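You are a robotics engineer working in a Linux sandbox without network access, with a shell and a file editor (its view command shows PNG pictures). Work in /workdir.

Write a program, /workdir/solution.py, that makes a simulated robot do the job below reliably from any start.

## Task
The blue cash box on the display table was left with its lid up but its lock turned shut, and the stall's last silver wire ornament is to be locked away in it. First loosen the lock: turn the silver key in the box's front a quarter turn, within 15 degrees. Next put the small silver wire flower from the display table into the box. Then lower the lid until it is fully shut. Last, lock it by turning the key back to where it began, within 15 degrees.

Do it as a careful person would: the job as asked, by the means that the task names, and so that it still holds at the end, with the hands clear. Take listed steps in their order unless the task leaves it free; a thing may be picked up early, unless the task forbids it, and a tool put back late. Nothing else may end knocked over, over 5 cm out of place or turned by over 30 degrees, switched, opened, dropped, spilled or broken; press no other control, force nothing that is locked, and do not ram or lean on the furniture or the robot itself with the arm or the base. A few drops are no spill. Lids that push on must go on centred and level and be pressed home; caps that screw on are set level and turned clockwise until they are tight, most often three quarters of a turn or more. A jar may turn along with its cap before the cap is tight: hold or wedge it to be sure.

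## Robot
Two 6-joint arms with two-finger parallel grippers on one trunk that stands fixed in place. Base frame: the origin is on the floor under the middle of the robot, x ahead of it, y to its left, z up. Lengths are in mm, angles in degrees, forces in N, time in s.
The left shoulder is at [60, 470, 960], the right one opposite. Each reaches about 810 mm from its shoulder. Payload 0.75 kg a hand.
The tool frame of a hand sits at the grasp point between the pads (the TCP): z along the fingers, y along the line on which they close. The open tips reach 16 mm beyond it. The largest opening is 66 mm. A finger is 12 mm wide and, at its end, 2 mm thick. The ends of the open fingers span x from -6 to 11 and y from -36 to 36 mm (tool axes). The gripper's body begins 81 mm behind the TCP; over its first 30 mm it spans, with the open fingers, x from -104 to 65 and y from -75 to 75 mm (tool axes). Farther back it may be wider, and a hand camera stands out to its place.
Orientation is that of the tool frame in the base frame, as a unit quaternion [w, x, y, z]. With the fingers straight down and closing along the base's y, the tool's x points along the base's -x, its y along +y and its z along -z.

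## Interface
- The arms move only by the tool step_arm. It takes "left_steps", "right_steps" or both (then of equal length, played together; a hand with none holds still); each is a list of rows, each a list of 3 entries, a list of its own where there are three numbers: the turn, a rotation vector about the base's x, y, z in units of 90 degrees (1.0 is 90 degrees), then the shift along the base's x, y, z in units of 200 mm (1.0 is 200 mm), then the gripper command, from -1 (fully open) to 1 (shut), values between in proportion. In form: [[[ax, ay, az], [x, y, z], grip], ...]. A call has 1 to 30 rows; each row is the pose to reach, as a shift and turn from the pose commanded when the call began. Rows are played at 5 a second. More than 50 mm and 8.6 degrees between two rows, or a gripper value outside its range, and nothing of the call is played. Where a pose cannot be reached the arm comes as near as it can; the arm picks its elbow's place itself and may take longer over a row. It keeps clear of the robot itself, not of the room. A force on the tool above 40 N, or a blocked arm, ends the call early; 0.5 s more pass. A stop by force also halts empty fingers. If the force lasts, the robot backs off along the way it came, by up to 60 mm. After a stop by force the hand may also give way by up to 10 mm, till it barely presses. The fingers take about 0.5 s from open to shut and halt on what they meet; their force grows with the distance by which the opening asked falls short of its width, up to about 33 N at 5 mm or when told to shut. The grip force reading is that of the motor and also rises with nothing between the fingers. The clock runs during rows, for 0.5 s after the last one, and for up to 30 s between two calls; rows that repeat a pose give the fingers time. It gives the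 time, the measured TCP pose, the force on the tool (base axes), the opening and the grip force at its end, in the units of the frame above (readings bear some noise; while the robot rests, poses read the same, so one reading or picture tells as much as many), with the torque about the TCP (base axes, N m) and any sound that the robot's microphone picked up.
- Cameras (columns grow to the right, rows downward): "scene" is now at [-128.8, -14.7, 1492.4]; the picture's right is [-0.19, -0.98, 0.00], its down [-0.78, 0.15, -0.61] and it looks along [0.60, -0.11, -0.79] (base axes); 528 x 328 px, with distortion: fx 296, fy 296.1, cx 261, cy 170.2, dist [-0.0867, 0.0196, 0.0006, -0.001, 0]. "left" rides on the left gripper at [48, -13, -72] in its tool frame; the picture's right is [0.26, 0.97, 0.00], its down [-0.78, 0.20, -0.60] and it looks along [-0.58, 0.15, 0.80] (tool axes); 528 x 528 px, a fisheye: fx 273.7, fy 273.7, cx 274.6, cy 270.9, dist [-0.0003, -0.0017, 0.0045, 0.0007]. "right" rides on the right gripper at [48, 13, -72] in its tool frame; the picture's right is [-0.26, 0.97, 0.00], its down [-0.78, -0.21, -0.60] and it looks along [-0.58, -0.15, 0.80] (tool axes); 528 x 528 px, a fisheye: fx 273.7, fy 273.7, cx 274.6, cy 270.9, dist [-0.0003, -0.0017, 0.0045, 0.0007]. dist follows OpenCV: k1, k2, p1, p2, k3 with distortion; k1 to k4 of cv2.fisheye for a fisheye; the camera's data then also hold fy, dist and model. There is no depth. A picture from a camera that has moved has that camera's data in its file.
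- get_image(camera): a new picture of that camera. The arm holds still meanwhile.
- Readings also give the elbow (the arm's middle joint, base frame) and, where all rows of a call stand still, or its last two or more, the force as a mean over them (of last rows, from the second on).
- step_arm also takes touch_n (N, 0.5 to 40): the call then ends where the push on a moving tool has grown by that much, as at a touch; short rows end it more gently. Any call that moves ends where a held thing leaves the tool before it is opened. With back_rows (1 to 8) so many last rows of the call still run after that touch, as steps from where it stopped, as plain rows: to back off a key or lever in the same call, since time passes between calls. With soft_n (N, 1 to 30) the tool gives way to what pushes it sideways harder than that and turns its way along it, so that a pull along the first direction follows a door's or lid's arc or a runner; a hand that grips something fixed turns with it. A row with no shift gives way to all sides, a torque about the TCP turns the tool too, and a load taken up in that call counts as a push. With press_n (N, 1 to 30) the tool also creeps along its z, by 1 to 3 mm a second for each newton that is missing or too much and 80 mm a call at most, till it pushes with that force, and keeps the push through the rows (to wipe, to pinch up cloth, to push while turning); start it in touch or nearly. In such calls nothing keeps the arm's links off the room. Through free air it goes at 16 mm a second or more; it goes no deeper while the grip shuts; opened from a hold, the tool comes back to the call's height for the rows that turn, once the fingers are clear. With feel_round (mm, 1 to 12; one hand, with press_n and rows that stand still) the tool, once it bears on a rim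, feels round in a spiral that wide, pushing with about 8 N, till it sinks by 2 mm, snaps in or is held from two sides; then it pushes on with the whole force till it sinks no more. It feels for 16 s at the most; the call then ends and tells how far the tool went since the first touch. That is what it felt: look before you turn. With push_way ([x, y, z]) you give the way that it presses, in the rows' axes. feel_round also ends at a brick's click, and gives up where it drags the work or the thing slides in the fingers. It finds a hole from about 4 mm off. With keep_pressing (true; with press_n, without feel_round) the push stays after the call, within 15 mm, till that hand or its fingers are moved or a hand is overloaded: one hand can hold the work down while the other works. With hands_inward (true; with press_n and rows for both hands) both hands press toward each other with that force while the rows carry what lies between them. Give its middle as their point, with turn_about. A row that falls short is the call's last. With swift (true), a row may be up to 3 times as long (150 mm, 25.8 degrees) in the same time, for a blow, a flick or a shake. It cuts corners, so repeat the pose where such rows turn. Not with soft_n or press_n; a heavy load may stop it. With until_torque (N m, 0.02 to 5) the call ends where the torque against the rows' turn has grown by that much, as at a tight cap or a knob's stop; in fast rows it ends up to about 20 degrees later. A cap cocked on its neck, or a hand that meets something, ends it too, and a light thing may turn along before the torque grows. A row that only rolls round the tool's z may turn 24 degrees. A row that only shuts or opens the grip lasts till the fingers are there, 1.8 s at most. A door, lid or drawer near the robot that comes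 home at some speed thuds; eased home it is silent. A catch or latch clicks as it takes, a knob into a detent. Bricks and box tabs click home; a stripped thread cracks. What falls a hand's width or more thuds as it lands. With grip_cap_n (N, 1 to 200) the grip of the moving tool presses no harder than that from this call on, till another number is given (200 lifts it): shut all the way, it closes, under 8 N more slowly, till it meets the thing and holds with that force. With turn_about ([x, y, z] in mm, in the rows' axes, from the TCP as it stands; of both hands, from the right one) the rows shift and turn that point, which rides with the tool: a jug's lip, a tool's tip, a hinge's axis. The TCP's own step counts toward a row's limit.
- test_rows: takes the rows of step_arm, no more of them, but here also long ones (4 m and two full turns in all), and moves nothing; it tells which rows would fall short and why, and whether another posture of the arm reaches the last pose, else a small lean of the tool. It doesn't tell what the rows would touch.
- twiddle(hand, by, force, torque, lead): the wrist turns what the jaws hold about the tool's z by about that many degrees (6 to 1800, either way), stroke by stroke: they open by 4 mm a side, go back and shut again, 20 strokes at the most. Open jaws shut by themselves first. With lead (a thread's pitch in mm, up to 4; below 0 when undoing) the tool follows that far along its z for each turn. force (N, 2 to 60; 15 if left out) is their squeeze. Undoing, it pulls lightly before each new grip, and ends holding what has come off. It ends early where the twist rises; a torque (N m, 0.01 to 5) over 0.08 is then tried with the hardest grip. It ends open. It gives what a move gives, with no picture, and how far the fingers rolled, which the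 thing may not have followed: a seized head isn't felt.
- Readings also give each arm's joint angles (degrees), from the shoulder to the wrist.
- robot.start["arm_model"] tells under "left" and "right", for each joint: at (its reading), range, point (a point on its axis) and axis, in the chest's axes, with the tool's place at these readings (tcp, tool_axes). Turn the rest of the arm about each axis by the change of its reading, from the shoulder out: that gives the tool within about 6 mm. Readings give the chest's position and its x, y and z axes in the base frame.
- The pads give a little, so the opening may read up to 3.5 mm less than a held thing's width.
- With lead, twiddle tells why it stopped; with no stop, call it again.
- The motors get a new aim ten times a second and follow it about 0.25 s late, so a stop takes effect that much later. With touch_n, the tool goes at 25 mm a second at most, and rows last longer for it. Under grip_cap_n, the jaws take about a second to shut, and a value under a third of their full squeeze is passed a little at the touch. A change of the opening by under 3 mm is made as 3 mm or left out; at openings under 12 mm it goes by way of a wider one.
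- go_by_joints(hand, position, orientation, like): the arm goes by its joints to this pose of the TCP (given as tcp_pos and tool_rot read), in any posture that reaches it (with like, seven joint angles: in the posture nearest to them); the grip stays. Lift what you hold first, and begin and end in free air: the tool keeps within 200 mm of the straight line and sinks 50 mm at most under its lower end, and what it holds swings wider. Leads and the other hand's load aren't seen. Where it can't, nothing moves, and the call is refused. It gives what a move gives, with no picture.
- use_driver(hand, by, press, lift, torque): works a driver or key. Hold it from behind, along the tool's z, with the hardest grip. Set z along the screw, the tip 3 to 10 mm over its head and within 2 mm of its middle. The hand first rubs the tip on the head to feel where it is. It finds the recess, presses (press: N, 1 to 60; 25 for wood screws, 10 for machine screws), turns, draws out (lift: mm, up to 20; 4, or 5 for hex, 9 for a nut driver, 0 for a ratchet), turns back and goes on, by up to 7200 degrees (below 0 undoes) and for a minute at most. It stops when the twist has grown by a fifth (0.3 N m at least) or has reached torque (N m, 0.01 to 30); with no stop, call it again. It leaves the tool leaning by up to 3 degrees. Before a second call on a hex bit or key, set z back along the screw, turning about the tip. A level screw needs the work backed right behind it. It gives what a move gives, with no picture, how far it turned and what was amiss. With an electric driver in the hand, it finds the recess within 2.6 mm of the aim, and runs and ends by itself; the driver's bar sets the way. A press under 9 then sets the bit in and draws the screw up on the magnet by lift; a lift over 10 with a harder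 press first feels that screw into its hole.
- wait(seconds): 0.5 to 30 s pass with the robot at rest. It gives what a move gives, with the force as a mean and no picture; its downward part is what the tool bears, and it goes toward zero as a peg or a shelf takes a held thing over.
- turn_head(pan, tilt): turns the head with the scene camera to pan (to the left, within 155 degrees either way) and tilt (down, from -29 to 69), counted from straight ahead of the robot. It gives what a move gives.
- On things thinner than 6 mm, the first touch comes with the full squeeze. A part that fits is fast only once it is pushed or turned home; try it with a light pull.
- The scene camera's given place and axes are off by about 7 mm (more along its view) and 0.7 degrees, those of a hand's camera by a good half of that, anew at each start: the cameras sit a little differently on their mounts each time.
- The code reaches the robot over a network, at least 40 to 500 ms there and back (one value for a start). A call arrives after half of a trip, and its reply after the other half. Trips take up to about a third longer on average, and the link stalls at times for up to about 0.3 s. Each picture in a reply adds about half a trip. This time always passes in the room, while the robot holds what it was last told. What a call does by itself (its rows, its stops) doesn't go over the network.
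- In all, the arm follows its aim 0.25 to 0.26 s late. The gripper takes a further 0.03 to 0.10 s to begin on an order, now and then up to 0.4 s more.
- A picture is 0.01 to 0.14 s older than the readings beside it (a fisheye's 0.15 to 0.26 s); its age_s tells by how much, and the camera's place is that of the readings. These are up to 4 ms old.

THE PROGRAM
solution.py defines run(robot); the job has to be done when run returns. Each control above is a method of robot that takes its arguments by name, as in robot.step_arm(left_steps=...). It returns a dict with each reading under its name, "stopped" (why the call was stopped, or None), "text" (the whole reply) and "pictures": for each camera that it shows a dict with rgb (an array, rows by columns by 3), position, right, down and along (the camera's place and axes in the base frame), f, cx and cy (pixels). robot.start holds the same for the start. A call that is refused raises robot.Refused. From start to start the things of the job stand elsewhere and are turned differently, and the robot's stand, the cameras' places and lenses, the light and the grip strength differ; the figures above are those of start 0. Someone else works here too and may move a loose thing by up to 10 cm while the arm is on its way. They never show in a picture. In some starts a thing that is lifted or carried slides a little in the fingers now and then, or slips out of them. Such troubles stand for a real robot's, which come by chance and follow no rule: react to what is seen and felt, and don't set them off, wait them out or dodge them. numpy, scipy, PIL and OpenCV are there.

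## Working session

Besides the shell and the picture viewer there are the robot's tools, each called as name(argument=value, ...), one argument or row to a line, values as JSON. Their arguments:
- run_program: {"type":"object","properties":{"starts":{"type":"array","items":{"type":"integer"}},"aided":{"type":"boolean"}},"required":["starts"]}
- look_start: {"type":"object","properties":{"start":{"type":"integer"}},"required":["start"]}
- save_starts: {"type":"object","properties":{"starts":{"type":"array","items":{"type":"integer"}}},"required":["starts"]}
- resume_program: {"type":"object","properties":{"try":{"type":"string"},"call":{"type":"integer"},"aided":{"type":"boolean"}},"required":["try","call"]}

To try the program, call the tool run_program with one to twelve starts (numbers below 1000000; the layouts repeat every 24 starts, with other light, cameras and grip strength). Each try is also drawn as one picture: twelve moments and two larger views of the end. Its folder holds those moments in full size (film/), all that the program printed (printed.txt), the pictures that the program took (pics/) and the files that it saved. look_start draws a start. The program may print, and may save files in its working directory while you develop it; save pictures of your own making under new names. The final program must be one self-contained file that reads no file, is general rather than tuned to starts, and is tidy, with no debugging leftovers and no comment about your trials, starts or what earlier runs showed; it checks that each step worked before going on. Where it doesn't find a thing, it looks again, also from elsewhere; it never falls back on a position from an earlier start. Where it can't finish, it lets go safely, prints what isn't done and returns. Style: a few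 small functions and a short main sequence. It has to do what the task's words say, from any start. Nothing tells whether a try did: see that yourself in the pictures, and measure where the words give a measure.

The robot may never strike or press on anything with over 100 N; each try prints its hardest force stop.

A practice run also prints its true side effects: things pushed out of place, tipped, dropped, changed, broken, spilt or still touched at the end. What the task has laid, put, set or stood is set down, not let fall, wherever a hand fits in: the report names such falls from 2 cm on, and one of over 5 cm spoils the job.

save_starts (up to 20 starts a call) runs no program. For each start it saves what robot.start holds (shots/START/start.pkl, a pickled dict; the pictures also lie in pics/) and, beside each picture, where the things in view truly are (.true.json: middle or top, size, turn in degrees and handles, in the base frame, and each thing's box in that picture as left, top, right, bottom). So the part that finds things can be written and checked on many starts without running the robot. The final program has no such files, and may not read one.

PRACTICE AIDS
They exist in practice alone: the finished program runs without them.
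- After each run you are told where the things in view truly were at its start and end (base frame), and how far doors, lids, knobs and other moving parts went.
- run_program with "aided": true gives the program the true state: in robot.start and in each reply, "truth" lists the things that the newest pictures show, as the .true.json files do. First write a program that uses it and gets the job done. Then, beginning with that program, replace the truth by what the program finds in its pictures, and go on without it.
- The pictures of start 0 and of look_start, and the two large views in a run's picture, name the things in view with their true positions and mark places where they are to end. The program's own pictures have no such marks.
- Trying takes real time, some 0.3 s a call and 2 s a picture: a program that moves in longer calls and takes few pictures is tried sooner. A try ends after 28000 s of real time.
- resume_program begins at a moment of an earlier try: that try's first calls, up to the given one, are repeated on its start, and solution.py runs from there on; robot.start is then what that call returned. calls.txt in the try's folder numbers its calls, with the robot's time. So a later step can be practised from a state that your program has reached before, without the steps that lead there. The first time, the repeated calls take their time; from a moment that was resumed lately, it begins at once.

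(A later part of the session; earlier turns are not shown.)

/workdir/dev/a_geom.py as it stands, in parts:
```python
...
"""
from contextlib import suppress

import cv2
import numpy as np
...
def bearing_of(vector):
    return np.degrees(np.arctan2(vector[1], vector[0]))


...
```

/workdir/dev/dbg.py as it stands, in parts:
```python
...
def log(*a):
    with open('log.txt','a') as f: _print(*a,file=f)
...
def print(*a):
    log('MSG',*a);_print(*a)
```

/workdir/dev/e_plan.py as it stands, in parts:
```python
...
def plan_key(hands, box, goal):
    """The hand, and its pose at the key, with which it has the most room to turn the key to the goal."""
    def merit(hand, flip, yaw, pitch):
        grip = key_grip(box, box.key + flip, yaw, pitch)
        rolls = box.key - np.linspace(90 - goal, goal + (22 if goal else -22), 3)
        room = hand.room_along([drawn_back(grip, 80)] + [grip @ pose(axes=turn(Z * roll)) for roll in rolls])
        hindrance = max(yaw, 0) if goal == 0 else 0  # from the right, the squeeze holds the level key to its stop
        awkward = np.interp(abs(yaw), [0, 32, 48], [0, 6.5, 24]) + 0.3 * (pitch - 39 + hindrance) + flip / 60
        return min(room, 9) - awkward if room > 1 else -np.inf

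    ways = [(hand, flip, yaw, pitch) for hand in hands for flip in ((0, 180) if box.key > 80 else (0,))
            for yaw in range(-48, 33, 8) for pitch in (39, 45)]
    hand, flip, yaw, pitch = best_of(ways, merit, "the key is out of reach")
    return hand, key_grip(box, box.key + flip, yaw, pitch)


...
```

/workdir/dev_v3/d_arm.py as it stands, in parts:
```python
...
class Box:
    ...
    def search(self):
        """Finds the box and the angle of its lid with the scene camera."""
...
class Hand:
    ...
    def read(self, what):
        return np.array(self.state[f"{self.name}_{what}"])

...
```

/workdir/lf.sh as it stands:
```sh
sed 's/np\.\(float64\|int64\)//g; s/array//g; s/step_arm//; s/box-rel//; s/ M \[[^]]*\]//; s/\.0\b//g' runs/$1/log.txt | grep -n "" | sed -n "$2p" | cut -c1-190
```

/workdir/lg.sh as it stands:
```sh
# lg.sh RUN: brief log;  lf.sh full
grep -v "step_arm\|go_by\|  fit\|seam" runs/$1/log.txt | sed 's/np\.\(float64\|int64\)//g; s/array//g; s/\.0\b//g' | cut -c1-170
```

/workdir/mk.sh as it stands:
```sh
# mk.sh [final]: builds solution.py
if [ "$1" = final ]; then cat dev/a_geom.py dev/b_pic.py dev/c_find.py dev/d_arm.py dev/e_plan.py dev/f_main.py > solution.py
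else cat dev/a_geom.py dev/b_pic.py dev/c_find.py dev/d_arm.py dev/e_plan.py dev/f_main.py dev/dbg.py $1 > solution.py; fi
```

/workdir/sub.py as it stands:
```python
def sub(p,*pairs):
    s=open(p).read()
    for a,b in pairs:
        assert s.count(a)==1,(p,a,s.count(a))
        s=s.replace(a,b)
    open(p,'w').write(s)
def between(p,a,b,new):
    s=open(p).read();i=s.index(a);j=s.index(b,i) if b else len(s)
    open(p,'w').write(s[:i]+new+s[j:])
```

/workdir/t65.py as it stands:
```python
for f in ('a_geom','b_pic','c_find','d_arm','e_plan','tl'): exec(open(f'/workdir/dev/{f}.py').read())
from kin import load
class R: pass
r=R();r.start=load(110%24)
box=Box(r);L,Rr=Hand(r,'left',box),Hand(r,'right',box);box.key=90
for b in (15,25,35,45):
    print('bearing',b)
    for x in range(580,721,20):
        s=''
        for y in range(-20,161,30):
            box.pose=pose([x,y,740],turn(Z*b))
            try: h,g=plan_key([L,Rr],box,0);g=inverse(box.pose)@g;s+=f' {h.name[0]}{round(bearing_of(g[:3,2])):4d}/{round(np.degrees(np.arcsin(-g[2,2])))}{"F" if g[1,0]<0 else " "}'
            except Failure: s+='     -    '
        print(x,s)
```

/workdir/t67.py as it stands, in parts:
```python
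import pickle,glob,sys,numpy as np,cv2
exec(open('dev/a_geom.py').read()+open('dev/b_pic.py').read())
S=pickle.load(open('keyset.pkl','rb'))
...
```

View /workdir/view/a.png

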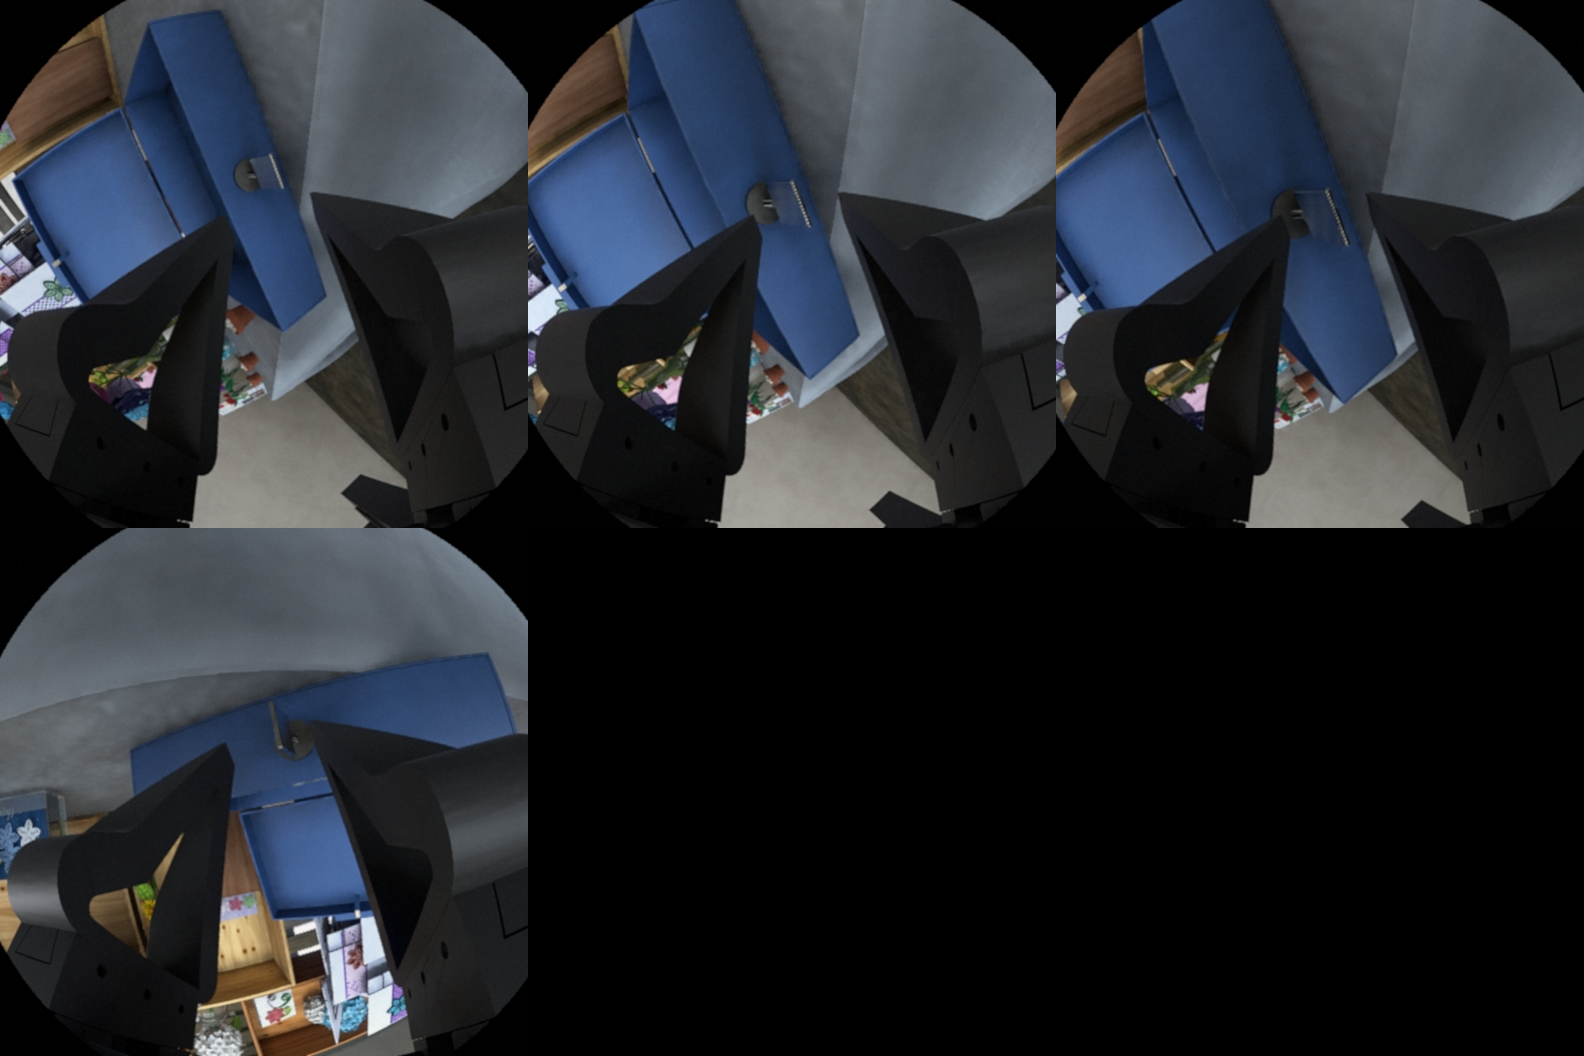

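```bash
cd /workdir && python3 - <<'E'
from sub import *
sub('dev/e_plan.py',('''        hindrance = max(yaw, 0) if goal == 0 else 0  # from the right, the squeeze holds the level key to its stop
        awkward = np.interp(abs(yaw), [0, 32, 48], [0, 6.5, 24]) + 0.3 * (pitch - 39 + hindrance) + flip / 60
''','''        awkward = np.interp(yaw, [-48, -32, 0, 8], [24, 6.5, 0, 4]) + 0.3 * (pitch - 39) + flip / 60
'''),('''    ways = [(hand, flip, yaw, pitch) for hand in hands for flip in ((0, 180) if box.key > 80 else (0,))
            for yaw in range(-48, 33, 8) for pitch in (39, 45)]
''','''    ways = list(product(hands, (0, 180), range(-48, 9, 8), (39, 45)))  # from farther right, the key would jam
'''))
sub('dev/a_geom.py',("from contextlib import suppress\n","from contextlib import suppress\nfrom itertools import product\n"))
E
sed -i 's/box.key=90/box.key=0/; s/box,0)/box,90)/; s/g\[1,0\]<0/g[2,0]<0/' t65.py; time python3 t65.py
```

```text
bearing 15
580  r   0/39F r   0/39F l  -8/39  l   0/39  l   0/39  l   0/39  l   0/39 
600  r   0/39F r   0/39F l  -8/39  l   0/39  l   0/39  l   0/39  l   0/39 
620  r   0/39F r   0/39F r   0/39F l   0/39  l   0/39  l   0/39  l   0/39 
640  r   0/39F r   0/39F r   0/39F l  -8/39  l   0/39  l   0/39  l   0/39 
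660  r   0/39F r   0/39F r   0/39F l  -8/39  l   0/39  l   0/39  l   0/39 
680  r   0/39F r   0/39F r   0/39F l -16/39  l  -8/39  l   0/39  l   0/39 
700  r  -8/39F r   0/39F l -32/39  l -24/39  l  -8/39  l   0/39  l   0/39 
720  r   0/39F r   0/39F l -32/39  l -24/39  l -16/39  l  -8/39  l   0/39 
bearing 25
580  r   0/39  r   0/39  r  -8/39F l -16/39  l   0/39  l   0/39  l   0/39 
600  r   0/39  r   0/39  r  -8/39F l -16/39  l  -8/39  l   0/39  l   0/39 
620  r   0/39  r  -8/39F r  -8/39F r  -8/39F l  -8/39  l   0/39  l   0/39 
640  r   0/39  r  -8/39F r  -8/39F r  -8/39F l -16/39  l  -8/39  l   0/39 
660  r -16/39F r -16/39F r  -8/39F r   0/39F l -16/39  l  -8/39  l   0/39 
680  r -16/39F r -16/39F r  -8/39F r   0/39F l -24/39  l -16/39  l  -8/39 
700  r -16/39F r -16/39F r  -8/39F r   0/39F l -32/39  l -24/39  l  -8/39 
720  r -16/39F r  -8/39F r   0/39F l -40/39  l -32/39  l -24/39  l -16/39 
bearing 35
580  r  -8/39  r  -8/39  r -16/39F r -16/39F l -24/39  l  -8/39  l   0/39 
600  r  -8/39  r  -8/39  r -16/39F r -16/39F l -24/39  l -16/39  l  -8/39 
620  r  -8/39  r -24/39F r -16/39F r -16/39F r -16/39F l -16/39  l  -8/39 
640  r -24/39F r -24/39F r -24/39F r -16/39F l -32/39  l -24/39  l -16/39 
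660  r -24/39F r -24/39F r -24/39F r -16/39F r  -8/39F l -24/39  l -16/39 
680  r -24/39F r -24/39F r -24/39F r -16/39F r  -8/39F l -32/39  l -24/39 
700  r -24/39F r -24/39F r -16/39F r  -8/39F l -40/39  l -32/39  l -32/39 
720  r -24/39F r -24/39F r -16/39F r  -8/39F l -48/39  l -32/39  l -32/39 
bearing 45
580  r   0/39  r   0/39  r -32/39F r -24/39F r -24/39F l -32/39  l -16/39 
600  r   0/39  r -32/39F r -32/39F r -32/39F r -24/39F l -32/39  l -24/39 
620  r   0/39  r -32/39F r -32/39F r -32/39F r -24/39F l -32/39  l -24/39 
640  r   0/39  r   8/39  r -32/39F r -32/39F r -24/39F r -16/39F l -32/39 
660  r   8/39  r   8/39  r -32/39F r -32/39F r   8/45  r   0/45F l -32/39 
680  r   8/39  r   8/39  r -32/39F r   0/45  r   0/45  l -40/39  l -32/39 
700  r   8/39  r   8/39  r   0/45  r   0/45      -     l -48/39  l -40/39 
720  r   8/39  r   0/45  r   0/45  r -16/39F     -         -     l -40/39 
real	0m49.878s
user	0m49.974s
sys	0m0.064s
```

```bash
cd /workdir && n=$(grep -n "way right (0, 24, 39)" runs/021_start71/log.txt | head -1 | cut -d: -f1); sh lf.sh 021_start71 $((n-26)),$((n+26)) | grep -v "  fit" | sed "s/'ox lid[^]]*\]//"
```

```text
81:  [65.9] r    [-123.6    4.5   35.9] q [ 47.  61.  60. -64.  32.  -4.] w 30.1 0.1 F [-15. -15.   7.]  
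82:  photo 11
83:    TRUTH {'ox key': [89.9], 'flower': [[609, -102, 762], -111, 0], 'sh box': [[683, 35, 768], -48, 0], , ' roses': [[588, -250, 814], -90, 0]}
86:  [67.2] r    [-119.5    5.9   35.4] q [ 47.  62.  58. -65.  32.  -4.] w 30.1 0.1 F [-14. -17.   8.]  
87:  [68.1] r    [-120.     4.1   33.4] q [ 47.  62.  58. -64.  32.  -4.] w 30.1 0 F [ 16.  20. -11.]  
88:  [69] r    [-120.6    5.5   37.6] q [ 47.  61.  59. -64.  32.  -4.] w 30.1 0.1 F [ 15.  16. -12.]  
89:  [71.9] r  {'grip_cap_n': 15}  [-121.1    6.5   38.7] q [ 47.  61.  59. -64.  32.  -3.] w 7.7 17.3 F [13. 15. -3.]  
90:  [75.3] r  {'until_torque': 0.4}  [-120.4    5.4   48.1] q [ 48.  61.  57. -61.  36.  58.] w 4.7 16.3 F [-15. -17.   2.]  
91:  [76.9] r  {'until_torque': 0.4}  [-118.8    5.5   51.5] q [ 48.  61.  56. -61.  36.  67.] w 5.6 17.4 F [-8. -9.  2.]  
92:  [78.5] r  {'until_torque': 0.4}  [-117.3    5.6   54.7] q [ 48.  61.  56. -61.  36.  74.] w 5.9 17.4 F [-9. -8.  3.]  
93:  [80.5] r  {'until_torque': 0.4}  [-114.7    5.2   59.5] q [ 48.  61.  55. -60.  37.  83.] w 0 25.4 F [1. 1. 0.] stopped in row 2 (right hand): the held thing left the tool; the commande
94:  [81.8] r  {'grip_cap_n': 200}  [-114.5    5.    59.9] q [ 48.  61.  55. -61.  37.  83.] w 30.1 0.1 F [-3. -5.  1.]  
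95:  [83.1] r    [-144.8   24.5   67.6] q [ 50.  54.  66. -64.  37.  88.] w 30.1 0.2 F [15. 17. -9.]  
96:  photo 12
97:    TRUTH {'ox key': [0], 'flower': [[609, -102, 762], -111, 0], 'sh box': [[695, 41, 768], -47, 0], , ' roses': [[588, -250, 814], -90, 0]}
100:  > key_angle -3 (0.0s)
101:  [85.6] r    [-264.7  130.3  183.7] q [ 65.  29.  90. -62.  49.  95.] w 30.1 0 F [ 8. 17. -4.]  
102:  [87.7] r go_by_joints   [-518.8   25.7  304. ] q [ 38. -14. 108.  -0.  87.  38.] w 30.1 0.1 F [10.  8.  4.]  
103:  [89.9] r  {'grip_cap_n': 200}  [-519.1   25.9  303.9] q [ 38. -14. 108.  -0.  87.  38.] w 66.1 0.1 F [ 2.  1. -1.]  
104:  locate [700.5  33.6 740. ] 42.6 105 (1.3s)
105:MSG way right (0, 24, 39)
106:  > plan_key ('right', 67, 39, ([0.5, 0.4, 0.7])) (0.0s)
107:  [94.7] r go_by_joints   [-204.9  -34.1  136.1] q [ 24.  39.  80.  61.  37. 109.] w 66.1 0 F [-16.  -7.   3.]  
108:  photo 13
109:    TRUTH {'ox key': [0], 'flower': [[609, -102, 762], -111, 0], 'sh box': [[695, 41, 768], -47, 0], , ' roses': [[588, -250, 814], -90, 0]}
112:  [96.5] r  {'grip_cap_n': 200}  [-206.4  -45.8  137.7] q [ 24.  39.  80.  62.  37. 108.] w 30.1 0 F [-13.  -5.   4.]  
113:  [97.8] r    [-165.2  -25.8  107.6] q [ 27.  48.  72.  67.  33. 100.] w 30.1 0.1 F [-9. -4. 18.]  
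114:  photo 14
115:    TRUTH {'ox key': [0], 'flower': [[609, -102, 762], -111, 0], 'sh box': [[695, 41, 768], -47, 0], , ' roses': [[597, -233, 818], -91, 15]}
118:  [99.1] r    [-163.6  -25.9  106.6] q [ 27.  48.  72.  67.  33. 100.] w 30.1 0 F [ 7.  5. 28.]  
119:  [100.3] r    [-164.5  -26.3  107. ] q [ 27.  48.  72.  67.  33. 100.] w 30.1 0 F [1. 1. 1.] stopped in row 1 (right hand): the force on the tool passed its limit at 42 N (the readings 
120:  [101.6] r    [-187.3  -38.8  143.5] q [25. 41. 79. 68. 34. 98.] w 30.1 0 F [18. 10. -6.]  ['stops so far: 1, the hardest at 42 N']
121:MSG key 90: the right hand was stopped (stopped in row 1 (right hand): the force on the tool passed its limit at 42 N (the readings are from after the stop); the commanded pose is now th
122:  [103.7] r    [-323.4   87.3  250.8] q [ 38.   4. 116.  69.  24. 104.] w 30.1 0.1 F [13.  8. -0.]  ['stops so far: 1, the hardest at 42 N']
123:  [105.9] r go_by_joints   [-535.9   40.   298.7] q [ 38. -14. 109.   0.  87.  38.] w 30.1 0.2 F [-1.  1. -9.]  ['stops so far: 1, the hardest at 42 N']
124:  [108.1] r  {'grip_cap_n': 200}  [-536.    39.3  299.1] q [ 38. -14. 109.   0.  87.  38.] w 66.1 0.1 F [-2.  0. -2.]  ['stops so far: 1, the hardest at 42 N']
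125:  locate [700.1  33.4 740. ] 42.7 105 (1.5s)
126:MSG way right (0, 24, 39)
127:  > plan_key ('right', 67, 39, ([0.5, 0.4, 0.7])) (0.0s)
128:  [113.2] r go_by_joints   [-205.2  -34.1  136.7] q [ 24.  39.  81.  62.  37. 108.] w 66.1 0.1 F [-17.  -7.   4.]  ['stops so far: 1, the hardest at 42 N']
129:  photo 15
130:    TRUTH {'ox key': [0], 'flower': [[609, -102, 762], -111, 0], 'sh box': [[695, 41, 768], -47, 0], , ' roses': [[587, -251, 814], -92, 0]}
```

View /workdir/runs/021_start71/film.png

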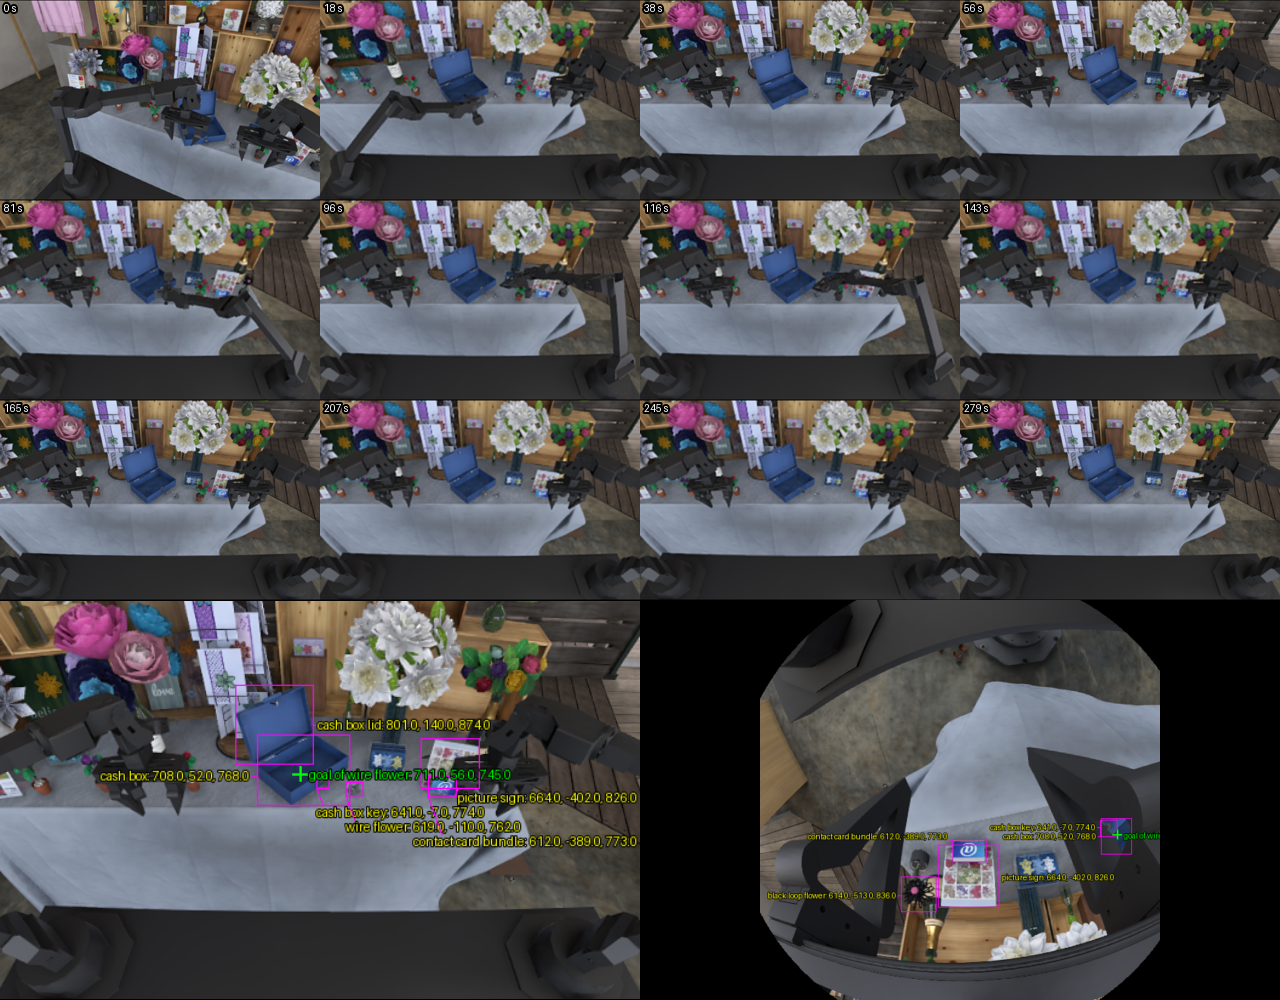

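```bash
cd /workdir && for s in 60 123 54 110 116; do n=$(grep -n "way right (180" runs/021_start$s/log.txt | tail -1 | cut -d: -f1); sh lf.sh 021_start$s $n,$((n+40)) | grep "way right (180\|grip_cap_n': 15\|until_t" | cut -c1-140; done
```

```text
43:MSG way right (180, -8, 39)
68:  [47.5] r  {'grip_cap_n': 15}  [-119.2    1.2   38.3] q [ 57.  58.  66. -70.  24.  -1.] w 12.5 15.5 F [-3. -4.  6.]  
69:  [50.5] r  {'until_torque': 0.4}  [-121.7    1.9   36.5] q [ 57.  58.  65. -66.  26.  62.] w 3.6 14.8 F [ -9. -13.   8.]  
70:  [51.9] r  {'until_torque': 0.4}  [-121.6    2.5   36.1] q [ 57.  59.  65. -66.  27.  71.] w 2.3 14.5 F [-3. -5.  5.]  
71:  [52.9] r  {'until_torque': 0.4}  [-121.1    3.1   35.9] q [ 57.  59.  64. -67.  27.  78.] w 2.6 16 F [-3. -0.  6.]  
72:  [54.3] r  {'until_torque': 0.4}  [-121.     3.4   35.8] q [ 58.  59.  64. -66.  27.  86.] w 4 16.7 F [ -7. -10.   7.]  ['heard: click']
47:MSG way right (180, -8, 39)
70:  [54.4] r  {'grip_cap_n': 15}  [-121.6    1.    36.9] q [ 58.  54.  74. -74.  32.  12.] w 10.5 13.7 F [-6. -8.  6.]  
71:  [57.7] r  {'until_torque': 0.4}  [-122.8    2.5   36.9] q [ 59.  55.  73. -72.  34.  76.] w 3.2 12.8 F [-11. -17.   9.]  
72:  [59.3] r  {'until_torque': 0.4}  [-122.7    2.6   36.7] q [ 59.  55.  72. -71.  35.  84.] w 2.4 13.6 F [-14. -20.  10.]  
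73:  [60.4] r  {'until_torque': 0.4}  [-122.6    2.7   36.7] q [ 59.  55.  72. -71.  35.  92.] w 2.7 15 F [ -8. -13.   8.]  
74:  [61.4] r  {'until_torque': 0.4}  [-122.6    2.9   36.7] q [ 59.  55.  72. -71.  35.  99.] w 3.4 16.5 F [-10. -16.   8.]  ['heard: click
72:MSG way right (180, -16, 39)
98:  [76.8] r  {'grip_cap_n': 15}  [-123.1    4.    38.2] q [ 54.  53.  76. -77.  35.  14.] w 9.4 14.6 F [ 6.  7. -3.]  
99:  [80.1] r  {'until_torque': 0.4}  [-120.1    6.    48.5] q [ 54.  53.  74. -73.  38.  76.] w 2.3 15.8 F [-10. -14.   1.]  
100:  [81.1] r  {'until_torque': 0.4}  [-119.9    6.6   49.3] q [ 54.  53.  74. -73.  38.  84.] w 2.9 17.7 F [-5. -6. -0.]  
101:  [82.7] r  {'until_torque': 0.4}  [-119.6    6.8   49.6] q [ 54.  53.  73. -73.  38.  92.] w 3.4 16.3 F [ -9. -12.  -0.]  
102:  [84.2] r  {'until_torque': 0.4}  [-119.1    7.1   50.9] q [ 54.  53.  73. -73.  38. 100.] w 4 17.1 F [ -9. -10.   1.]  ['heard: click'
45:MSG way right (180, 0, 39)
71:  [55.9] r  {'grip_cap_n': 15}  [-119.3    2.3   43.3] q [ 59.  59.  63. -66.  34.  -0.] w 10.8 13.9 F [-2. -3. -2.]  
72:  [60.7] r  {'until_torque': 0.4}  [-118.1    3.6   52.3] q [ 60.  59.  61. -63.  36.  64.] w 4.8 13.8 F [ -6. -10.   0.]  
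73:  [62.3] r  {'until_torque': 0.4}  [-117.3    3.3   54.4] q [ 60.  59.  60. -63.  36.  71.] w 3.9 14.1 F [ -7. -11.  -1.]  
74:  [63.9] r  {'until_torque': 0.4}  [-116.7    3.3   55.3] q [ 60.  59.  60. -63.  37.  80.] w 2.7 14.9 F [ -6. -10.   1.]  
75:  [65] r  {'until_torque': 0.4}  [-116.6    3.2   55.6] q [ 60.  59.  60. -63.  37.  86.] w 2.4 13.6 F [-11. -18.   1.]  ['heard: click']
46:MSG way right (180, 0, 39)
71:  [54.2] r  {'grip_cap_n': 15}  [-120.4   -1.1   38. ] q [ 59.  60.  61. -68.  22. -10.] w 10.9 13.1 F [-4. -7.  5.]  
72:  [57.6] r  {'until_torque': 0.4}  [-120.8   -1.    36.6] q [ 60.  61.  59. -65.  25.  54.] w 5 12.9 F [-4. -4.  5.]  
73:  [59.1] r  {'until_torque': 0.4}  [-120.8   -0.8   36.4] q [ 60.  61.  59. -66.  25.  63.] w 3.8 12.8 F [ -7. -13.   8.]  
74:  [60.8] r  {'until_torque': 0.4}  [-121.    -0.5   36.4] q [ 60.  61.  59. -66.  26.  71.] w 2.7 11.9 F [ -8. -14.   7.]  
75:  [62.3] r  {'until_torque': 0.4}  [-120.8    0.1   36.3] q [ 60.  62.  59. -66.  26.  78.] w 2.3 13 F [-6. -8.  7.]  ['heard: click']
```

```bash
cd /workdir && cat > t68.py <<'E'
import glob,re,numpy as np
for f in sorted(glob.glob('runs/019*/log.txt')+glob.glob('runs/021*/log.txt')):
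    L=open(f).read().replace('np.float64','').replace('np.int64','').split('\n')
    for i,l in enumerate(L):
        if "'grip_cap_n': 15}" in l:
            pk=[x for x in L[:i] if 'plan_key' in x or 'MSG way' in x][-1 if '019' in f else -2]
            P=[]
            for x in L[i:]:
                if "'grip_cap_n': 200" in x: break
                m=re.search(r'box-rel \[([^]]*)\]',x)
                if m: P.append(np.array(m.group(1).split(),float))
            print(f[5:-8],pk[-38:],P[0],(P[-1]-P[0]).round())
E
python3 t68.py
```

```text
019_start109   > plan_key ('left', (0, 39)) (0.1s) [-122.2   -0.8   36.1] [ 1. -0.  1.]
019_start109   > plan_key ('left', (0, 39)) (0.1s) [-121.4    0.2   36.9] [-6. -2.  0.]
019_start114  > plan_key ('left', (-16, 39)) (0.1s) [-121.1    1.9   36.3] [ 0. -1.  4.]
019_start114  > plan_key ('left', (-16, 39)) (0.2s) [-121.    -0.4   40.3] [-3.  3. -5.]
019_start116   > plan_key ('left', (-8, 39)) (0.1s) [-120.6    1.1   36.3] [1. 1. 2.]
019_start116   > plan_key ('left', (-8, 39)) (0.1s) [-121.4    0.7   36.8] [-5.  2. -4.]
019_start121   > plan_key ('left', (-8, 39)) (0.1s) [-119.3   -2.1   45.4] [ 2. -1. 12.]
019_start121  > plan_key ('left', (-16, 39)) (0.1s) [-122.3    1.7   38.2] [-4.  3. -4.]
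019_start122   > plan_key ('left', (0, 39)) (0.1s) [-121.4   -0.4   35.4] [1. 1. 1.]
019_start123  > plan_key ('left', (-16, 39)) (0.1s) [-121.1    2.2   35.7] [ 2. -3.  3.]
019_start123   > plan_key ('right', (0, 39)) (0.1s) [-121.     1.1   37.6] [-2.  4.  2.]
019_start124  > plan_key ('left', (-24, 39)) (0.1s) [-122.3    4.5   33.5] [-2. -7. 10.]
019_start124   > plan_key ('right', (0, 39)) (0.2s) [-122.2    0.7   38.8] [1. 0. 6.]
019_start128   > plan_key ('left', (0, 39)) (0.1s) [-123.6   -1.    35.6] [ 1. -0.  2.]
019_start128   > plan_key ('left', (0, 39)) (0.2s) [-123.9    1.8   38.6] [-7. -5.  3.]
019_start129   > plan_key ('left', (0, 39)) (0.1s) [-121.5   -0.8   36.8] [ 1.  2. -0.]
019_start129   > plan_key ('left', (0, 39)) (0.1s) [-120.1   -1.    36.8] [-7.  0. -4.]
019_start43   > plan_key ('left', (0, 39)) (0.1s) [-121.8   -1.    35.4] [ 1. -1.  2.]
019_start43   > plan_key ('left', (0, 39)) (0.1s) [-122.4   -1.2   37.1] [-7.  0. -3.]
019_start53   > plan_key ('left', (0, 39)) (0.2s) [-1.227e+02 -1.000e-01  3.490e+01] [ 2. -3.  4.]
019_start53   > plan_key ('left', (0, 39)) (0.2s) [-120.    -2.7   37.2] [-4.  0. -5.]
019_start57   > plan_key ('left', (0, 39)) (0.1s) [-120.5   -1.    37.3] [1. 2. 0.]
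019_start57   > plan_key ('left', (0, 39)) (0.2s) [-121.1   -1.3   37.4] [-8.  0. -3.]
021_start110 MSG way left (0, -40, 39) [-118.8    4.7   35. ] [-3. -5.  8.]
021_start110 MSG way right (180, 0, 39) [-119.3    2.3   43.3] [ 3.  1. 12.]
021_start110 MSG way left (0, 0, 39) [-1.221e+02  1.000e-01  3.650e+01] [-0.  1.  1.]
021_start110 MSG way left (0, -40, 39) [-120.     4.5   34.6] [-2. -0. -2.]
021_start116 MSG way left (0, -40, 39) [-120.3    4.3   38.3] [-2. -4.  9.]
021_start116 MSG way right (180, 0, 39) [-120.4   -1.1   38. ] [-0.  1. -2.]
021_start116 MSG way right (0, 32, 45) [-120.6   -5.2   35.4] [-0. -5. -1.]
021_start116 MSG way left (0, 0, 39) [-121.4   -1.7   36.1] [0. 2. 3.]
021_start116 MSG way left (0, -40, 39) [-120.6    6.8   36.2] [0. 0. 0.]
021_start123 MSG way left (0, -40, 39) [-119.6    6.3   38. ] [ 2. -6. 13.]
021_start123 MSG way right (180, -8, 39) [-121.6    1.    36.9] [-1.  2. -0.]
021_start123 MSG way left (0, -16, 39) [-122.4    3.1   35.6] [ 0. -1.  4.]
021_start123 MSG way left (0, -40, 39) [-120.9    5.2   34.7] [-4.  1. -6.]
021_start54 MSG way left (0, -40, 39) [-119.7    3.    36.2] [-4. -3.  4.]
021_start54 MSG way right (180, -16, 39) [-123.1    4.    38.2] [ 4.  3. 13.]
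021_start54 MSG way right (0, 32, 39) [-119.8   -5.5   38.4] [ 5. -6.  5.]
021_start54 MSG way left (0, -40, 39) [-120.     3.6   37.6] [-2.  2. -5.]
021_start60 MSG way left (0, -40, 39) [-120.6    5.2   35.1] [-2. -6.  7.]
021_start60 MSG way right (180, -8, 39) [-119.2    1.2   38.3] [-2.  2. -2.]
021_start60 MSG way right (0, 32, 39) [-121.8   -4.6   35.1] [ 3. -4.  4.]
021_start60 MSG way right (0, 32, 45) [-122.3   -4.4   33.9] [ 7. -5. 12.]
021_start60 MSG way left (0, 0, 39) [-120.9   -1.7   34. ] [ 0. -1.  3.]
021_start60 MSG way left (0, -40, 39) [-119.4    3.6   37.5] [ -4.   4. -12.]
021_start60 MSG way left (0, -40, 39) [-120.4    4.5   34. ] [-0.  2. -5.]
021_start60 MSG way left (0, -40, 39) [-120.7    7.2   36.6] [ 3.  2. -1.]
021_start71 MSG way left (0, -40, 39) [-121.1    4.6   36. ] [-3. -2.  6.]
021_start71 MSG way right (180, -32, 39) [-121.1    6.5   38.7] [ 6. -1. 21.]
021_start71 MSG way right (0, 24, 39) [-120.2   -5.2   40.9] [-3. -6. -3.]
021_start71 MSG way right (0, 16, 39) [-123.5   -1.8   37.8] [-2. -3. -2.]
021_start71 MSG way right (0, 8, 39) [-120.2   -0.5   41.5] [ 2. -2.  2.]
```

```bash
cd /workdir && python3 - <<'E'
from sub import *
sub('dev/e_plan.py',('''        return min(room, 9) - awkward if room > 1 else -np.inf
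''','''        over_the_table = max(abs(bearing_of(grip[:3, 2])) - 30, 0)
        return min(room, 9) - awkward - 0.5 * over_the_table if room > 1 else -np.inf
'''))
E
sh lg.sh 020_start122 | sed "s/'ox key[^]]*\], //; s/'ox lid.*//" | grep -v "photo" | awk '/TRUTH/{if($0==t)next;t=$0} {print}' | sed -n 12,150p
```

```text
MSG Unlocking the box: the key has not turned
  locate [638.2  77.8 740. ] 33 105 (1.8s)
  > plan_key ('left', (-32, 39)) (0.2s)
    TRUTH {'flower': [[587, -133, 762], 22, 0], 'sh box': [[645, 73, 768], -58, 0], 
  has_moved False
  locate [638.3  79.  740. ] 32.5 105 (1.5s)
    TRUTH {'flower': [[587, -133, 762], 22, 0], 'sh box': [[644, 74, 768], -58, 0], 
  > find_flower (([ 581.1, -129. ,  740. ]), 22, 1, 0.81) (2.3s)
  clutter 1583 3
  > plan_pick [-2. 48. 66.] (0.6s)
  > find_flower (([ 580.1, -131. ,  740. ]), 23, 1, 0.82) (0.2s)
  > find_flower (([ 579.1, -133. ,  740. ]), 23, 1, 0.88) (0.2s)
  > find_flower (([ 580.7, -132.7,  737. ]), 22, 1, 0.84) (0.2s)
MSG hook flower -75
    TRUTH {'flower': [[589, -134, 800], 51, 45], 'sh box': [[644, 74, 768], -58, 0], 
MSG Putting the flower in: the flower is not in the box yet
  locate [638.3  78.9 740. ] 32.6 105 (1.6s)
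    TRUTH {'flower': [[590, -146, 762], 51, 0], 'sh box': [[644, 74, 768], -58, 0], 
  > find_flower (([ 584.7, -142.7,  740. ]), 45, 1, 0.82) (2.3s)
  clutter 1685 3
  > plan_pick [-32.  42.  66.] (0.5s)
  > find_flower (([ 583.3, -145.4,  737. ]), 49, 1, 0.79) (0.3s)
  > find_flower (([ 583. , -145.9,  740. ]), 53, 1, 0.85) (0.2s)
  > find_flower (([ 584.9, -148.1,  737. ]), 53, 1, 0.85) (0.3s)
  > plan_release (([632.4,  -9.8, 792. ]), 33, 38, (17.5)) (2.7s)
  > plan_aside 56 (6.0s)
    TRUTH {'flower': [[573, -117, 763], 76, 3], 'sh box': [[644, 74, 768], -58, 0], 
MSG Putting the flower in: the right hand was stopped (stopped in row 8 (right hand): the held thing left the tool; the commanded pose is now the measured one)
  locate [638.4  79.1 740. ] 32.5 105 (1.6s)
    TRUTH {'flower': [[573, -118, 762], 77, 0], 'sh box': [[644, 74, 768], -58, 0], 
  > find_flower (([ 566.9, -115.1,  740. ]), 75, 1, 0.79) (2.2s)
  clutter 1717 3
  > plan_pick [40. 65. 59.] (0.5s)
  > find_flower (([ 570.5, -116.3,  752. ]), 79, 1, 0.77) (0.2s)
  > find_flower (([ 570.7, -115.8,  749. ]), 75, 1, 0.79) (0.2s)
  > find_flower (([ 569.2, -114.8,  740. ]), 75, 1, 0.8) (0.2s)
  > plan_release (([609.1, -34.6, 838. ]), 31, 48, (1)) (1.9s)
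  > wire_inside 20 (0.0s)
MSG Putting the flower in: the flower is not in the box yet
  locate [638.5  79.2 740. ] 32.5 105 (1.5s)
  > wire_inside 2 (0.0s)
  > find_flower (([ 568.2, -114.8,  740. ]), 75, 1, 0.77) (2.1s)
  clutter 1591 3
  > plan_pick [40. 65. 59.] (0.4s)
  > find_flower (([ 572.7, -115.8,  752. ]), 79, 1, 0.71) (0.3s)
  > find_flower (([ 572.9, -116.4,  749. ]), 79, 1, 0.81) (0.2s)
  > find_flower (([ 571.1, -116.1,  746. ]), 75, 1, 0.84) (0.2s)
  > plan_release (([612.1, -29.5, 827.8]), 31, 47, (1)) (1.8s)
  > wire_inside 30 (0.0s)
MSG Putting the flower in: the flower is not in the box yet
  locate [638.1  79.1 740. ] 32.5 105 (1.4s)
  > wire_inside 1 (0.0s)
  > find_flower (([ 567.1, -116.1,  740. ]), 79, 1, 0.79) (2.1s)
  clutter 1579 3
  > plan_pick [40.  65.  61.4] (0.4s)
  > find_flower (([ 572. , -115.6,  743. ]), 82, 1, 0.73) (0.2s)
  > find_flower (([ 571.6, -116.4,  749. ]), 79, 1, 0.81) (0.2s)
  > find_flower (([ 571. , -115.8,  743. ]), 79, 1, 0.81) (0.2s)
  > plan_release (([608.5, -32.4, 834.6]), 29, 48, (1)) (1.5s)
  > wire_inside 20 (0.0s)
MSG Putting the flower in: the flower is not in the box yet
  locate [638.2  79.1 740. ] 32.5 105 (1.4s)
  > wire_inside 5 (0.0s)
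  > find_flower (([ 564. , -112.8,  740. ]), -101, 1, 0.78) (2.1s)
  clutter 1664 3
  > plan_pick [-2. 48. 66.] (0.4s)
  > find_flower (([ 569. , -115.8,  740. ]), 79, 1, 0.85) (0.2s)
  > find_flower (([ 569. , -116.8,  740. ]), 75, 1, 0.84) (0.2s)
  > find_flower (([ 569.5, -117.2,  743. ]), 79, 1, 0.87) (0.3s)
  > plan_release (([639.7, -20.5, 790.5]), 32, 39, (13)) (2.2s)
  > plan_aside -16 (4.6s)
    TRUTH {'flower': [[556, -79, 763], -13, 1], 'sh box': [[644, 74, 768], -58, 0], 
    TRUTH {'flower': [[556, -79, 762], -13, 0], 'sh box': [[644, 74, 768], -58, 0], 
  > wire_inside 13 (0.0s)
MSG Putting the flower in: the flower is not in the box yet
  locate [638.5  79.1 740. ] 32.5 105 (1.4s)
  > wire_inside 0 (0.0s)
  > find_flower (([550.1, -75.2, 740. ]), -11, 1, 0.82) (2.2s)
  clutter 685 3
  > plan_pick [-40.  42.  66.] (0.3s)
  > find_flower (([560.9, -67.7, 752. ]), 169, 1, 0.75) (0.2s)
  > find_flower (([558.6, -72.3, 746. ]), -11, 1, 0.82) (0.2s)
  > find_flower (([556.2, -73.3, 749. ]), -11, 1, 0.86) (0.2s)
  > plan_release (([595.4, 127.4, 775.1]), 15, 42, (1)) (1.5s)
    TRUTH {'flower': [[592, 117, 858], 16, 3], 'sh box': [[644, 74, 768], -58, 0], 
    TRUTH {'flower': [[613, 126, 826], 18, 1], 'sh box': [[644, 74, 768], -58, 0], 
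    TRUTH {'flower': [[613, 127, 766], 18, 1], 'sh box': [[644, 74, 768], -58, 0], 
    TRUTH {'flower': [[615, 128, 764], 18, 0], 'sh box': [[644, 74, 768], -58, 0], 
  > wire_inside 458 (0.0s)
  locate [638.2  79.1 740. ] 32.5 105 (1.5s)
  > plan_lid ((13, 102, -30, 48), -28) (0.3s)
  has_moved False
MSG hook lid 2
MSG Shutting the lid: hook
  locate [637.9  78.9 740. ] 32.5 105 (6.4s)
  > plan_lid ((13, 102, -30, 48), -28) (0.3s)
  has_moved False
  locate [636.4  77.6 740. ] 32.6 0 (1.5s)
  > plan_key ('left', (-32, 39)) (0.1s)
  has_moved False
MSG hook key 30
MSG Locking the box: the key has not turned
  locate [637.2  77.7 740. ] 32.5 0 (1.6s)
  > plan_key ('left', (-32, 39)) (0.2s)
  has_moved False
```

```bash
cd /workdir && n=$(grep -n "plan_pick \[40" runs/020_start122/log.txt | head -1 | cut -d: -f1); sh lf.sh 020_start122 $((n-24)),$((n+52)) | grep -v "  fit" | sed "s/'ox key[^]]*\], //; s/'ox lid.*//"
```

```text
156:  [171.5] r    [-168.4 -158.4   27.1] q [ 45.  64.  52. -53.  64. -78.] w 65.7 0 F [-18. -16.   7.]  
157:  [174.4] r  {'grip_cap_n': 12}  [-167.1 -158.7   27.3] q [ 45.  65.  52. -54.  63. -78.] w 46.7 10.5 F [-9. -9.  6.]  
158:  > plan_release (([632.4,  -9.8, 792. ]), 33, 38, (17.5)) (2.7s)
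159:  > plan_aside 56 (6.0s)
160:  [186] r    [-166.6 -126.9   38. ] q [ 47.  56.  68. -61.  47. -79.] w 38.8 9.7 F [-5. -7.  0.] stopped in row 8 (right hand): the held thing left the tool; the commanded pose is now th
161:  photo 22
162:    TRUTH {'flower': [[573, -117, 763], 76, 3], 'sh box': [[644, 74, 768], -58, 0], 
163:  [189.1] r  {'grip_cap_n': 200}  [-166.8 -126.6   37.8] q [ 47.  56.  68. -60.  47. -80.] w 50.9 0.1 F [-3. -4.  0.]  
164:  [191.6] r    [-189.6  -97.5  143.5] q [ 50.  42.  73. -55.  55. -86.] w 50.9 0.1 F [13. 14. -6.]  
165:MSG Putting the flower in: the right hand was stopped (stopped in row 8 (right hand): the held thing left the tool; the commanded pose is now the measured one)
166:  [193.6] r    [-296.3  -26.5  245.9] q [ 64.  21.  88. -52.  68. -83.] w 50.9 0 F [ 9. 15. -1.]  
167:  [196.2] r go_by_joints   [-502.6 -126.2  302.9] q [ 38. -14. 108.  -0.  87.  37.] w 50.9 0 F [11.  9.  3.]  
168:  [197.9] r  {'grip_cap_n': 200}  [-503.5 -126.3  303.1] q [ 38. -14. 108.  -0.  87.  38.] w 65.7 0.2 F [10.  8.  2.]  
169:  locate [638.4  79.1 740. ] 32.5 105 (1.6s)
170:  [205.4] r go_by_joints   [-274.3 -123.3  191.8] q [  43.   17.   99.  -30.   39. -127.] w 65.7 0.1 F [-10. -10.   1.]  
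171:  photo 23
172:    TRUTH {'flower': [[573, -118, 762], 77, 0], 'sh box': [[644, 74, 768], -58, 0], 
175:  > find_flower (([ 566.9, -115.1,  740. ]), 75, 1, 0.79) (2.2s)
176:  [209.8] r    [-210.3 -195.8  197.5] q [  32.   26.   83.  -17.   39. -149.] w 65.7 0.1 F [-15. -10.  -3.]  
177:  photo 24
178:    TRUTH {'flower': [[573, -118, 762], 77, 0], 'sh box': [[644, 74, 768], -58, 0], 
179:  clutter 1717 3
180:  > plan_pick [40. 65. 59.] (0.5s)
181:  [212.9] r    [-205.4 -156.5  205.5] q [  32.   28.   77.   -2.   46. -175.] w 65.7 0.2 F [-17. -11.  -3.]  ['right hand out of reach, approached as far as the arm can: row 4 (row 4: jo
182:  [214] r    [-204.5 -151.1  200. ] q [  33.   29.   77.   -2.   46. -175.] w 65.7 0 F [3. 2. 7.]  ['right hand out of reach, approached as far as the arm can: row 1 (row 1: joint 6 at i
183:  photo 25
184:    TRUTH {'flower': [[573, -118, 762], 77, 0], 'sh box': [[644, 74, 768], -58, 0], 
185:  > find_flower (([ 570.5, -116.3,  752. ]), 79, 1, 0.77) (0.2s)
186:  [216] r    [-204.8 -148.8  193.1] q [  33.   29.   77.   -2.   46. -175.] w 65.7 0 F [-2. -2.  4.]  ['right hand out of reach, approached as far as the arm can: row 1 (row 1: joint 6 a
187:  [217.1] r    [-205.7 -145.   186.4] q [  33.   30.   77.   -2.   45. -175.] w 65.7 0 F [5. 2. 6.]  ['right hand out of reach, approached as far as the arm can: row 1 (row 1: joint 6 at
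188:  [218.2] r    [-206.3 -143.4  181.1] q [  34.   30.   78.   -2.   45. -175.] w 65.7 0 F [4. 2. 6.]  ['right hand out of reach, approached as far as the arm can: row 1 (row 1: joint 6 at
189:  [219.4] r    [-204.9 -139.4  167.6] q [  34.   31.   78.   -3.   44. -175.] w 65.7 0.1 F [-4. -4.  3.]  ['right hand out of reach, approached as far as the arm can: row 1 (row 1: joint
190:  photo 26
191:    TRUTH {'flower': [[573, -118, 762], 77, 0], 'sh box': [[644, 74, 768], -58, 0], 
192:  > find_flower (([ 570.7, -115.8,  749. ]), 75, 1, 0.79) (0.2s)
193:  [221.6] r  {'grip_cap_n': 200}  [-204.7 -139.2  166. ] q [  34.   32.   78.   -3.   44. -175.] w 58.9 0 F [6. 3. 5.]  
194:  [222.7] r    [-205.7 -136.6  156.9] q [  34.   32.   78.   -3.   43. -175.] w 58.9 0 F [-9. -7.  2.]  ['right hand out of reach, approached as far as the arm can: row 1 (row 1: joint 6
195:  [223.8] r    [-202.9 -135.9  152.4] q [  34.   33.   78.   -3.   42. -175.] w 58.9 0 F [-4. -4.  4.]  ['right hand out of reach, approached as far as the arm can: row 1 (row 1: joint 6
196:  [224.9] r    [-201.7 -133.8  146.3] q [  35.   34.   78.   -4.   42. -175.] w 58.9 0 F [-5. -5.  4.]  ['right hand out of reach, approached as far as the arm can: row 1 (row 1: joint 6
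197:  [226.2] r    [-199.4 -131.   130. ] q [  35.   36.   77.   -4.   41. -175.] w 58.9 0 F [-14. -11.   2.]  ['right hand out of reach, approached as far as the arm can: row 2 (row 2: join
198:  photo 27
199:    TRUTH {'flower': [[573, -118, 762], 77, 0], 'sh box': [[644, 74, 768], -58, 0], 
200:  > find_flower (([ 569.2, -114.8,  740. ]), 75, 1, 0.8) (0.2s)
201:  [228.2] r    [-195.7 -128.6  118.6] q [  35.   38.   77.   -4.   40. -175.] w 58.9 0.1 F [-15. -11.   2.]  ['right hand out of reach, approached as far as the arm can: row 1 (row 1: jo
202:  [229.3] r    [-192.9 -127.   109.2] q [  35.   39.   76.   -4.   39. -175.] w 58.9 0.2 F [-15. -11.   2.]  ['right hand out of reach, approached as far as the arm can: row 1 (row 1: jo
203:  [230.4] r    [-188.5 -124.3   98.1] q [  36.   41.   75.   -4.   38. -175.] w 58.9 0.1 F [-14. -13.   4.]  ['right hand out of reach, approached as far as the arm can: row 1 (row 1: jo
204:  [235.1] r  {'grip_cap_n': 12}  [-186.  -122.8   98.6] q [  36.   41.   75.   -4.   38. -175.] w 0 4.7 F [-14. -10.   1.]  
205:  [237.1] r  {'grip_cap_n': 12}  [-185.8 -122.8   98.6] q [  36.   41.   75.   -4.   38. -176.] w 0 5 F [-1. -1.  4.]  
206:  [239] r  {'grip_cap_n': 12}  [-186.  -122.8   98.3] q [  36.   41.   75.   -4.   38. -176.] w 0 5.2 F [-2. -1.  3.]  
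207:  > plan_release (([609.1, -34.6, 838. ]), 31, 48, (1)) (1.9s)
208:  [242.8] r    [-184.6 -123.2  169.9] q [  36.   36.   70.   -4.   48. -176.] w 0 5.8 F [-1. -1. -8.]  
209:  [244.7] r    [-108.   -77.7  179.8] q [  40.   46.   55.   -8.   38. -167.] w 0 5 F [-18. -16.   0.]  
210:  photo 28
211:    TRUTH {'flower': [[573, -118, 762], 77, 0], 'sh box': [[644, 74, 768], -58, 0], 
214:  [246.6] r    [-103.6  -80.4  185. ] q [  39.   47.   52.   -8.   40. -167.] w 0 5 F [-22. -16.  -2.]  
215:  [247.9] r    [-87.5 -79.  161. ] q [  39.   53.   44.   -7.   42. -168.] w 0 4.9 F [-24. -18.  -2.]  
216:  photo 29
217:    TRUTH {'flower': [[573, -118, 762], 77, 0], 'sh box': [[644, 74, 768], -58, 0], 
220:  [249.6] r    [-85.3 -80.2 157.8] q [  39.   53.   46.   -7.   38. -168.] w 0 4.7 F [27. 23. -2.]  
221:  [250.7] r    [-85.3 -81.  162.9] q [  39.   52.   47.   -8.   38. -168.] w 0 5.3 F [28. 22. -1.]  
222:  [252.8] r    [-88.6 -80.3 101.6] q [  39.   56.   52.   -9.   30. -166.] w 0 5 F [4. 4. 4.]  
223:  photo 30
224:    TRUTH {'flower': [[573, -118, 762], 77, 0], 'sh box': [[644, 74, 768], -58, 0], 
225:  [255.4] r  {'grip_cap_n': 200}  [-89.2 -80.5 100.8] q [  39.   56.   52.   -9.   30. -166.] w 12.2 0 F [-8. -6. -1.]  
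226:  [257.9] r    [-116.9  -77.9  203.9] q [  40.   42.   59.   -8.   37. -167.] w 12.2 0.1 F [20. 16. -2.]  
227:  [259.6] r  {'grip_cap_n': 200}  [-119.2  -78.2  202.6] q [  40.   41.   60.   -8.   37. -167.] w 66.1 0.1 F [18. 14. -2.]  
228:  photo 31
229:    TRUTH {'flower': [[573, -118, 762], 77, 0], 'sh box': [[644, 74, 768], -58, 0], 
232:  > wire_inside 20 (0.0s)
```

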